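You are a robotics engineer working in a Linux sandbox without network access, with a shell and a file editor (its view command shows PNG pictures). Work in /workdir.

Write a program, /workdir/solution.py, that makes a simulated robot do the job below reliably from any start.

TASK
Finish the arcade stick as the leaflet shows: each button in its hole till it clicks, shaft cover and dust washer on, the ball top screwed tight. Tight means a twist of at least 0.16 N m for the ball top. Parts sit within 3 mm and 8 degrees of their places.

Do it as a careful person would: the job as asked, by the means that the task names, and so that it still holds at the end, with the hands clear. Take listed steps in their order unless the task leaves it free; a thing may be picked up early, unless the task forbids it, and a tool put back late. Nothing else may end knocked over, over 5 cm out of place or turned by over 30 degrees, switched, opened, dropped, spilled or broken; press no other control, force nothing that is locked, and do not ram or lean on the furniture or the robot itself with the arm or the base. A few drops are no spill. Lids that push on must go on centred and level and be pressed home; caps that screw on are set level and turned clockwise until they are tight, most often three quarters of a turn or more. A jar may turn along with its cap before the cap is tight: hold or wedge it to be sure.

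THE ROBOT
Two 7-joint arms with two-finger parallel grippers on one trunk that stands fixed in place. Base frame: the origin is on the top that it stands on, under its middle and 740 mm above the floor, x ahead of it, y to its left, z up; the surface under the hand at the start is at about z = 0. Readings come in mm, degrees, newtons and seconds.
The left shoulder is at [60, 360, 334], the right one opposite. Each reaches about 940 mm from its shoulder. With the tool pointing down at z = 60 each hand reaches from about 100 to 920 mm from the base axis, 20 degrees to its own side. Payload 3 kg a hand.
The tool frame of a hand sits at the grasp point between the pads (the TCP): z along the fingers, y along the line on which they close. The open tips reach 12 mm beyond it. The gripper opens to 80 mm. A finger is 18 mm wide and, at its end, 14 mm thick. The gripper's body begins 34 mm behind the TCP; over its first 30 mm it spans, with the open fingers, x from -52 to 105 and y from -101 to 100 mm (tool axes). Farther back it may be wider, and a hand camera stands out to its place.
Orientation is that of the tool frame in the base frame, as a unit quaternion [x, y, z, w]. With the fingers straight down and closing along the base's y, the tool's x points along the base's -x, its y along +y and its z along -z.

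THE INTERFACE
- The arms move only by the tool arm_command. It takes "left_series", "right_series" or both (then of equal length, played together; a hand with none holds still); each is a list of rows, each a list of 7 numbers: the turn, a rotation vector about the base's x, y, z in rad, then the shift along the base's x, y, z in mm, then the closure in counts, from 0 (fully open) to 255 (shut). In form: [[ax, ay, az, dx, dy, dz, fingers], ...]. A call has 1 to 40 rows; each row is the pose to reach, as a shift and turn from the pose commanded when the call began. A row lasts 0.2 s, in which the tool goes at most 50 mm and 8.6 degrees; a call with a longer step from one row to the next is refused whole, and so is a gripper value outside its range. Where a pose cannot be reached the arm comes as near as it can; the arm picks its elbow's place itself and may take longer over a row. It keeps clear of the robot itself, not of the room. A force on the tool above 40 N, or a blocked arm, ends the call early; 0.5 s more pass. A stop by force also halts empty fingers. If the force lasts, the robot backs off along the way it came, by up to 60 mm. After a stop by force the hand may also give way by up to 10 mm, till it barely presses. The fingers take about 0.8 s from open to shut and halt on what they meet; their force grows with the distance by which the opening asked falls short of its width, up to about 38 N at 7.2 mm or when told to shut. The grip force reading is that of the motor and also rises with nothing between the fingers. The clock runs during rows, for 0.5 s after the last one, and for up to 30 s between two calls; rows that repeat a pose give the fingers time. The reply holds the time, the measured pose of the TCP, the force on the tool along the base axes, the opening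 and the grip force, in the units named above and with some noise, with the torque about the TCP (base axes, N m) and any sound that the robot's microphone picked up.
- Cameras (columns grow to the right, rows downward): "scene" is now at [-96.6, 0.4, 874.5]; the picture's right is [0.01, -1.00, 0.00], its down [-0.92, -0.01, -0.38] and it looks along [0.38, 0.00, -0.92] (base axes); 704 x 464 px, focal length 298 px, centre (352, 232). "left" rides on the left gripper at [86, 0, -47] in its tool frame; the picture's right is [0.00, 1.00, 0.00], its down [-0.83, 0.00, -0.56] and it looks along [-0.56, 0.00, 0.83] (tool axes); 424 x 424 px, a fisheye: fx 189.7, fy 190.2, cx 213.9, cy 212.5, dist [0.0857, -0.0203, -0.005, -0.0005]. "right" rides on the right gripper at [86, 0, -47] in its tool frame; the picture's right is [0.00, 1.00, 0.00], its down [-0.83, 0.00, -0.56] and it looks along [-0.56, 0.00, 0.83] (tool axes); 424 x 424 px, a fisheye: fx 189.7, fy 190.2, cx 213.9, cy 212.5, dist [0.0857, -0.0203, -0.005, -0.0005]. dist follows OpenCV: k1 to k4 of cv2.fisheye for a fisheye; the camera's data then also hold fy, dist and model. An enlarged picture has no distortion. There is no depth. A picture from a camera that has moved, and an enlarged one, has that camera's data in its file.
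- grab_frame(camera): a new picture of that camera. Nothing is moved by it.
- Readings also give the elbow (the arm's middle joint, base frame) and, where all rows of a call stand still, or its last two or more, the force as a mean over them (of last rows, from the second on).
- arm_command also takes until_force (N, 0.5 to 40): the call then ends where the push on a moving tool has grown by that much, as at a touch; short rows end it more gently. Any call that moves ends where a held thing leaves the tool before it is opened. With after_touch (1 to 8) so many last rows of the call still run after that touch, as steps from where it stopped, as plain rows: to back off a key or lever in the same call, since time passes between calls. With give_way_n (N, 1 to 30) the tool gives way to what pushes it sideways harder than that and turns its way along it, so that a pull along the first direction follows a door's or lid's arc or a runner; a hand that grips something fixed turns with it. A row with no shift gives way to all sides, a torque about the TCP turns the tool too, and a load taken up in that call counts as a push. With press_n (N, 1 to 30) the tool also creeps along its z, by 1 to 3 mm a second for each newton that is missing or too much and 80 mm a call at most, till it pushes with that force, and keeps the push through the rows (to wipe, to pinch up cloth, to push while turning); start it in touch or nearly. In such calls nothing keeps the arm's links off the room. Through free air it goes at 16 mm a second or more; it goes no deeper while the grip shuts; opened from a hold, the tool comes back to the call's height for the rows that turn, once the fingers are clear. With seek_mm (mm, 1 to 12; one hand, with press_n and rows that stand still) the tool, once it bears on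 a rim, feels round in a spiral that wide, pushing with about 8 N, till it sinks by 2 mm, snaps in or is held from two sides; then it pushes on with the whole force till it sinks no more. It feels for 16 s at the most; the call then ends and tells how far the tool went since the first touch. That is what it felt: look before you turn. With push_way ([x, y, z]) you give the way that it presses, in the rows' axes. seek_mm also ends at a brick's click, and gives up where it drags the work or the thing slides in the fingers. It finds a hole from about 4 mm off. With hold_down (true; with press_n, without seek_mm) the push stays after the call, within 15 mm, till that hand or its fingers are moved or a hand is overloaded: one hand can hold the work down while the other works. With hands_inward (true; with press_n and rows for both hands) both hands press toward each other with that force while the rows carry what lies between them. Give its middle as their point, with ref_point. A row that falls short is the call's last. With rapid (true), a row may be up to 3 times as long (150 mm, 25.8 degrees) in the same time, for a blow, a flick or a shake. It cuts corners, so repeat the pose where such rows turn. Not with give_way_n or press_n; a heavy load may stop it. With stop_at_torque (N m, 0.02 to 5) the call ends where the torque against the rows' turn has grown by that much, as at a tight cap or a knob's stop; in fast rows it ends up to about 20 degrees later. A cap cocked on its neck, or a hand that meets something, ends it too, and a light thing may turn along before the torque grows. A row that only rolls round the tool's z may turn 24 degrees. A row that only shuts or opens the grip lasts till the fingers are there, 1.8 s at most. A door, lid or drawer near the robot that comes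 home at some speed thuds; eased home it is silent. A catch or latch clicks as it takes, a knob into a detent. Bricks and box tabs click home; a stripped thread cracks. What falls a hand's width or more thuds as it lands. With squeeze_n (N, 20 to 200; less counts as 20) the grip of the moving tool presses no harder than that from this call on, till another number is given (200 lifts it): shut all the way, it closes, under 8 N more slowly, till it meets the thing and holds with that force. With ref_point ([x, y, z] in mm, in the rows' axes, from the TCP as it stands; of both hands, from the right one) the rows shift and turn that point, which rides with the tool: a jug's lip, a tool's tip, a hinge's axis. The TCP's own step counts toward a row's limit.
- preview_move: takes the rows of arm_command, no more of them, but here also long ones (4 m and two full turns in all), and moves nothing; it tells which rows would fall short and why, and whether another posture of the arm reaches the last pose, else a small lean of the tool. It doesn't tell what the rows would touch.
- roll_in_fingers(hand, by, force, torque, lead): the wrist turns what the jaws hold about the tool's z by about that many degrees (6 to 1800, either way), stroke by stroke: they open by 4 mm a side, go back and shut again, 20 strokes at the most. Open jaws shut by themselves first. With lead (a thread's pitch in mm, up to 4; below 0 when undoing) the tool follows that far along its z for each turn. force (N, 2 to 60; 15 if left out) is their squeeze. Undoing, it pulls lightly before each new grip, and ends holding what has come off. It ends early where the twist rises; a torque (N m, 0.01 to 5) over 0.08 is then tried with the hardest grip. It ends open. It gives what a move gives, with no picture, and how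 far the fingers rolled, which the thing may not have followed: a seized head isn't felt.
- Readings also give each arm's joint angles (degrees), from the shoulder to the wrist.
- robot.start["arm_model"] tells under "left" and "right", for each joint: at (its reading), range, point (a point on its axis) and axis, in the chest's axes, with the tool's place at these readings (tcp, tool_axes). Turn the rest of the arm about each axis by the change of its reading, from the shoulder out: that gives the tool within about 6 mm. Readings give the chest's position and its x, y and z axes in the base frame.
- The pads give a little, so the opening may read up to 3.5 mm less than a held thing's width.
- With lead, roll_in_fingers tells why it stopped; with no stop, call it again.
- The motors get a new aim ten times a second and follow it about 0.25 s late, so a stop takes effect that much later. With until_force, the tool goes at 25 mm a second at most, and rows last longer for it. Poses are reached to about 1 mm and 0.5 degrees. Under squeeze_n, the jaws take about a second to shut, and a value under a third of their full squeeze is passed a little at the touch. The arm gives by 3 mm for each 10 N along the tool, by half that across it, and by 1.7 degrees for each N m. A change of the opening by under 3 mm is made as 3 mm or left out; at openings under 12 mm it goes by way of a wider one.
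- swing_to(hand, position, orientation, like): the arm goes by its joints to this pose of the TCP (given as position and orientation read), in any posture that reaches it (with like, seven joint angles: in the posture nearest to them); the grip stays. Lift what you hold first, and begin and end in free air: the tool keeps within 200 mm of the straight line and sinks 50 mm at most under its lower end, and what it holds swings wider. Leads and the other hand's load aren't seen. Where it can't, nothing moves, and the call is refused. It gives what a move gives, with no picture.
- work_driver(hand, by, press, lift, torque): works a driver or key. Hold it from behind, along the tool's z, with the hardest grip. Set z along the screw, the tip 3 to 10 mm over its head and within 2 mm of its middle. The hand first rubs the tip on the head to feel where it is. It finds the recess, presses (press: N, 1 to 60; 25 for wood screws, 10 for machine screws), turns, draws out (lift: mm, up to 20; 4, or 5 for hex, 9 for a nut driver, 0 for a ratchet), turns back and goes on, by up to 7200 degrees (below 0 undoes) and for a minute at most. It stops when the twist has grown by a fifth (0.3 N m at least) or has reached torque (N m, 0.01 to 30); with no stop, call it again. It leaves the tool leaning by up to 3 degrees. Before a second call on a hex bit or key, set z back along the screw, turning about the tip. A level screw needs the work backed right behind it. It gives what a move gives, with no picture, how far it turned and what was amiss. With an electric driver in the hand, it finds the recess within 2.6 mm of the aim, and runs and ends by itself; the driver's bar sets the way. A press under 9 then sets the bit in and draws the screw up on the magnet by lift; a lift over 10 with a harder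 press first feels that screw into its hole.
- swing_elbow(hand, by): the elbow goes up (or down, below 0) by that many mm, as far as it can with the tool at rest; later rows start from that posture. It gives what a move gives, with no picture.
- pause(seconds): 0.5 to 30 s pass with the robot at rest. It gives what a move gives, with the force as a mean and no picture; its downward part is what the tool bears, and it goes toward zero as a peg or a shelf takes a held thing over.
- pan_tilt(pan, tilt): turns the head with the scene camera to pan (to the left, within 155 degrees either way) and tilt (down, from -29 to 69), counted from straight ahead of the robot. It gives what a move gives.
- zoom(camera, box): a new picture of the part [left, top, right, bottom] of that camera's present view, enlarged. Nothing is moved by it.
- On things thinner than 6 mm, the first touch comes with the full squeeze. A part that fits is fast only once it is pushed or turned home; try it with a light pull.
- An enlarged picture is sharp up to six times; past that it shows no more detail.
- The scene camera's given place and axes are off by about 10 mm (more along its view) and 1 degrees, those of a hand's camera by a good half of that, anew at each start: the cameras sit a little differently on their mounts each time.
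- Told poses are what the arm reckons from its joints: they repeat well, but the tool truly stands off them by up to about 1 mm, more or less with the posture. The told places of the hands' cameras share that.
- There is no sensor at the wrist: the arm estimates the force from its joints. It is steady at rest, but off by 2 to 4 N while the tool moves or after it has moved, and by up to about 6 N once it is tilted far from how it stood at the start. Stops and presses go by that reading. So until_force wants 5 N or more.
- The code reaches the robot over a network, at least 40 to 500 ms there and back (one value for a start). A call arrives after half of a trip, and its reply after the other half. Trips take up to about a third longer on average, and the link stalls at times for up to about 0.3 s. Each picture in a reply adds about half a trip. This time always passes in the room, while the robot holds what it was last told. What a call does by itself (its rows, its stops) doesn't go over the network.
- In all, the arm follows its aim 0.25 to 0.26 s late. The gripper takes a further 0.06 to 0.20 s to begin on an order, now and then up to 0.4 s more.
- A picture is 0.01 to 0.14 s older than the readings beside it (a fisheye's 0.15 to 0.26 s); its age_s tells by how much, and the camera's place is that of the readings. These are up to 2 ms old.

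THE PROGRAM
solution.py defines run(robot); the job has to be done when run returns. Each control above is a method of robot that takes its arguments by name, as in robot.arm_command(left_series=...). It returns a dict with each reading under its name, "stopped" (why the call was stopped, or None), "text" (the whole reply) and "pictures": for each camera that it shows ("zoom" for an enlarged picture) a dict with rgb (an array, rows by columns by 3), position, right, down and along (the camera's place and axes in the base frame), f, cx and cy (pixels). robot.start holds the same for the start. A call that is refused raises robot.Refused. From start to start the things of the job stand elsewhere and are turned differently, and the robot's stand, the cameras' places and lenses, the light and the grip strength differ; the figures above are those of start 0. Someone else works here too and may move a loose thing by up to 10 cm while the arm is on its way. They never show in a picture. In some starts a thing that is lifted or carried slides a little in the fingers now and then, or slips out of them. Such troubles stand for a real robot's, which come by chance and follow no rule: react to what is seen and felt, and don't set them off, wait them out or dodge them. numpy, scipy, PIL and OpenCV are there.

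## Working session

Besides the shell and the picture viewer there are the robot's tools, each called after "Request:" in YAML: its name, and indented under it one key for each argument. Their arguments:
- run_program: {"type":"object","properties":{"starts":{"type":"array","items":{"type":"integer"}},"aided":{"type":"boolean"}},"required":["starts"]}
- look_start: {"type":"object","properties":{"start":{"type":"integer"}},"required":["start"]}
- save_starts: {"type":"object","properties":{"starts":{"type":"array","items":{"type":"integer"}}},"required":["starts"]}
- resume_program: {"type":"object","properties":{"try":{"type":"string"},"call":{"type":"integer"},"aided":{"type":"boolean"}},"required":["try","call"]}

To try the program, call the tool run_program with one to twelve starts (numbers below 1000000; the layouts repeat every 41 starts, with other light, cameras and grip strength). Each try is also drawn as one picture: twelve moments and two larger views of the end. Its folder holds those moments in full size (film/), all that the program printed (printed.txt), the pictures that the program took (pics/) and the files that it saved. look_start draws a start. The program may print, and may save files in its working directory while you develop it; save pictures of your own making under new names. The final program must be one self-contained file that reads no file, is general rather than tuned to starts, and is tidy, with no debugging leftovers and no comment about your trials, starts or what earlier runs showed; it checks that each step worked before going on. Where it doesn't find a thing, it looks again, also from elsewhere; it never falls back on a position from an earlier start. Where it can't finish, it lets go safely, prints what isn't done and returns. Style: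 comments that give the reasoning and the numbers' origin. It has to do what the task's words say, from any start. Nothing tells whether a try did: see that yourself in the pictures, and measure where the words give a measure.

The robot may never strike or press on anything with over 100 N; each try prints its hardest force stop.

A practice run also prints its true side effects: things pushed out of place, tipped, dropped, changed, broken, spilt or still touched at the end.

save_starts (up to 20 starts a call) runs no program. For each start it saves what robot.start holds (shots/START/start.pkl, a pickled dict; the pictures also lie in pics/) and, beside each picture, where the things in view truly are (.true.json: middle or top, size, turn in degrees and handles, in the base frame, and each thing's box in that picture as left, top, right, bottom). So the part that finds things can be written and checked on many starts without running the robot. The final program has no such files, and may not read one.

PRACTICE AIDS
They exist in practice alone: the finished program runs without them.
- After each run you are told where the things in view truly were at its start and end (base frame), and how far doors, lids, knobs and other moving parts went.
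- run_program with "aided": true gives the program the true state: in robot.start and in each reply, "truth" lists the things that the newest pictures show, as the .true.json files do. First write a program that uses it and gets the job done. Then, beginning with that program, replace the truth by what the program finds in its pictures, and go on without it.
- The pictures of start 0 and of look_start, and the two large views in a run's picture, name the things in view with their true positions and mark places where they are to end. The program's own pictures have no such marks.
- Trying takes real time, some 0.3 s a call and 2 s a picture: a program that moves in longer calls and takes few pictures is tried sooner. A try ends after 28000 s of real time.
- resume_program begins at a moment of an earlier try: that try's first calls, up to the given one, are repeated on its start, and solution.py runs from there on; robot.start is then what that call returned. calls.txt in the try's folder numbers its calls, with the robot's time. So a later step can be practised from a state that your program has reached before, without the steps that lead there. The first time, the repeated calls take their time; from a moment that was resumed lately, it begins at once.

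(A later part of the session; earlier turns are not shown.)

View /tmp/s35.png

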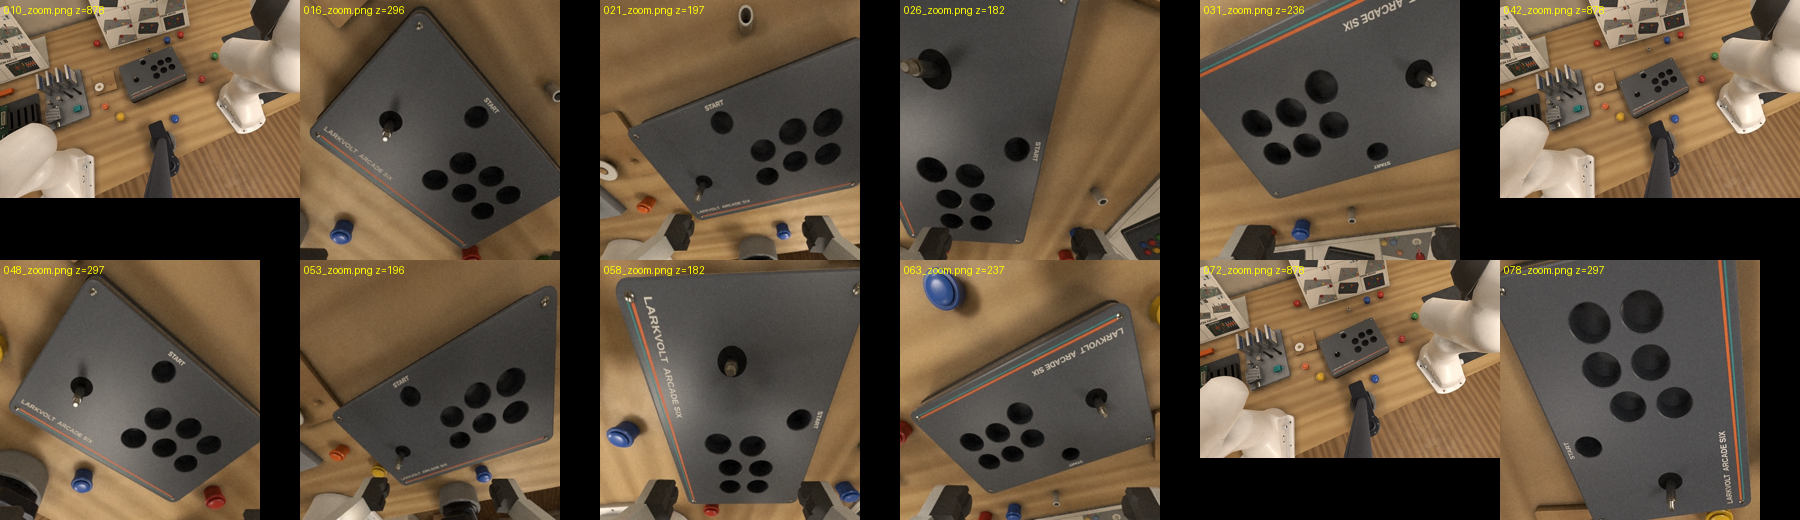

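View /tmp/s32.png

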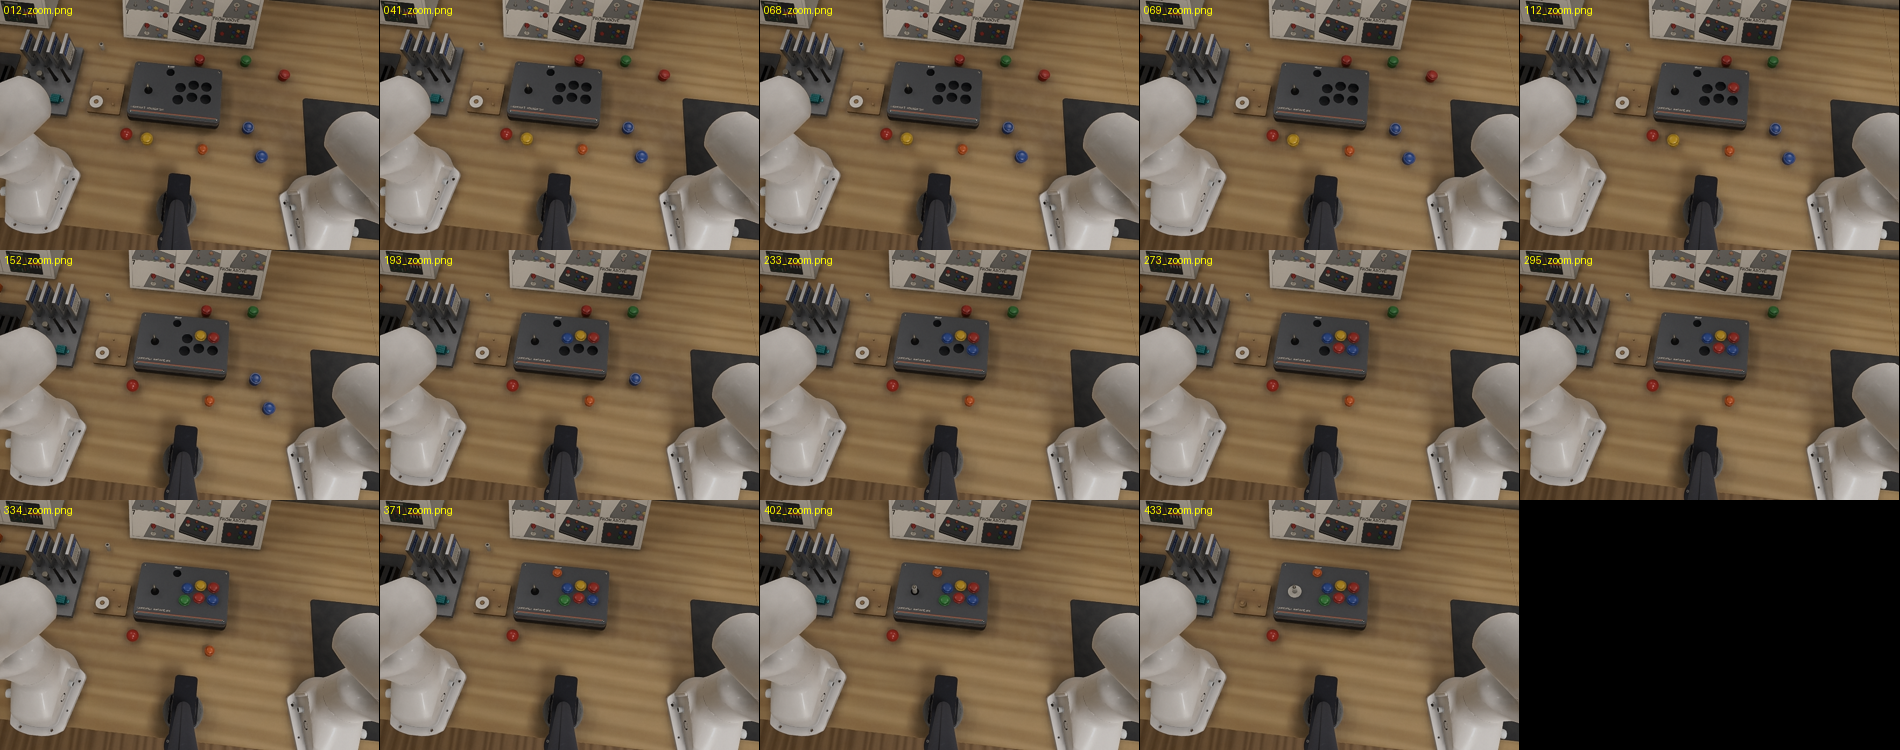

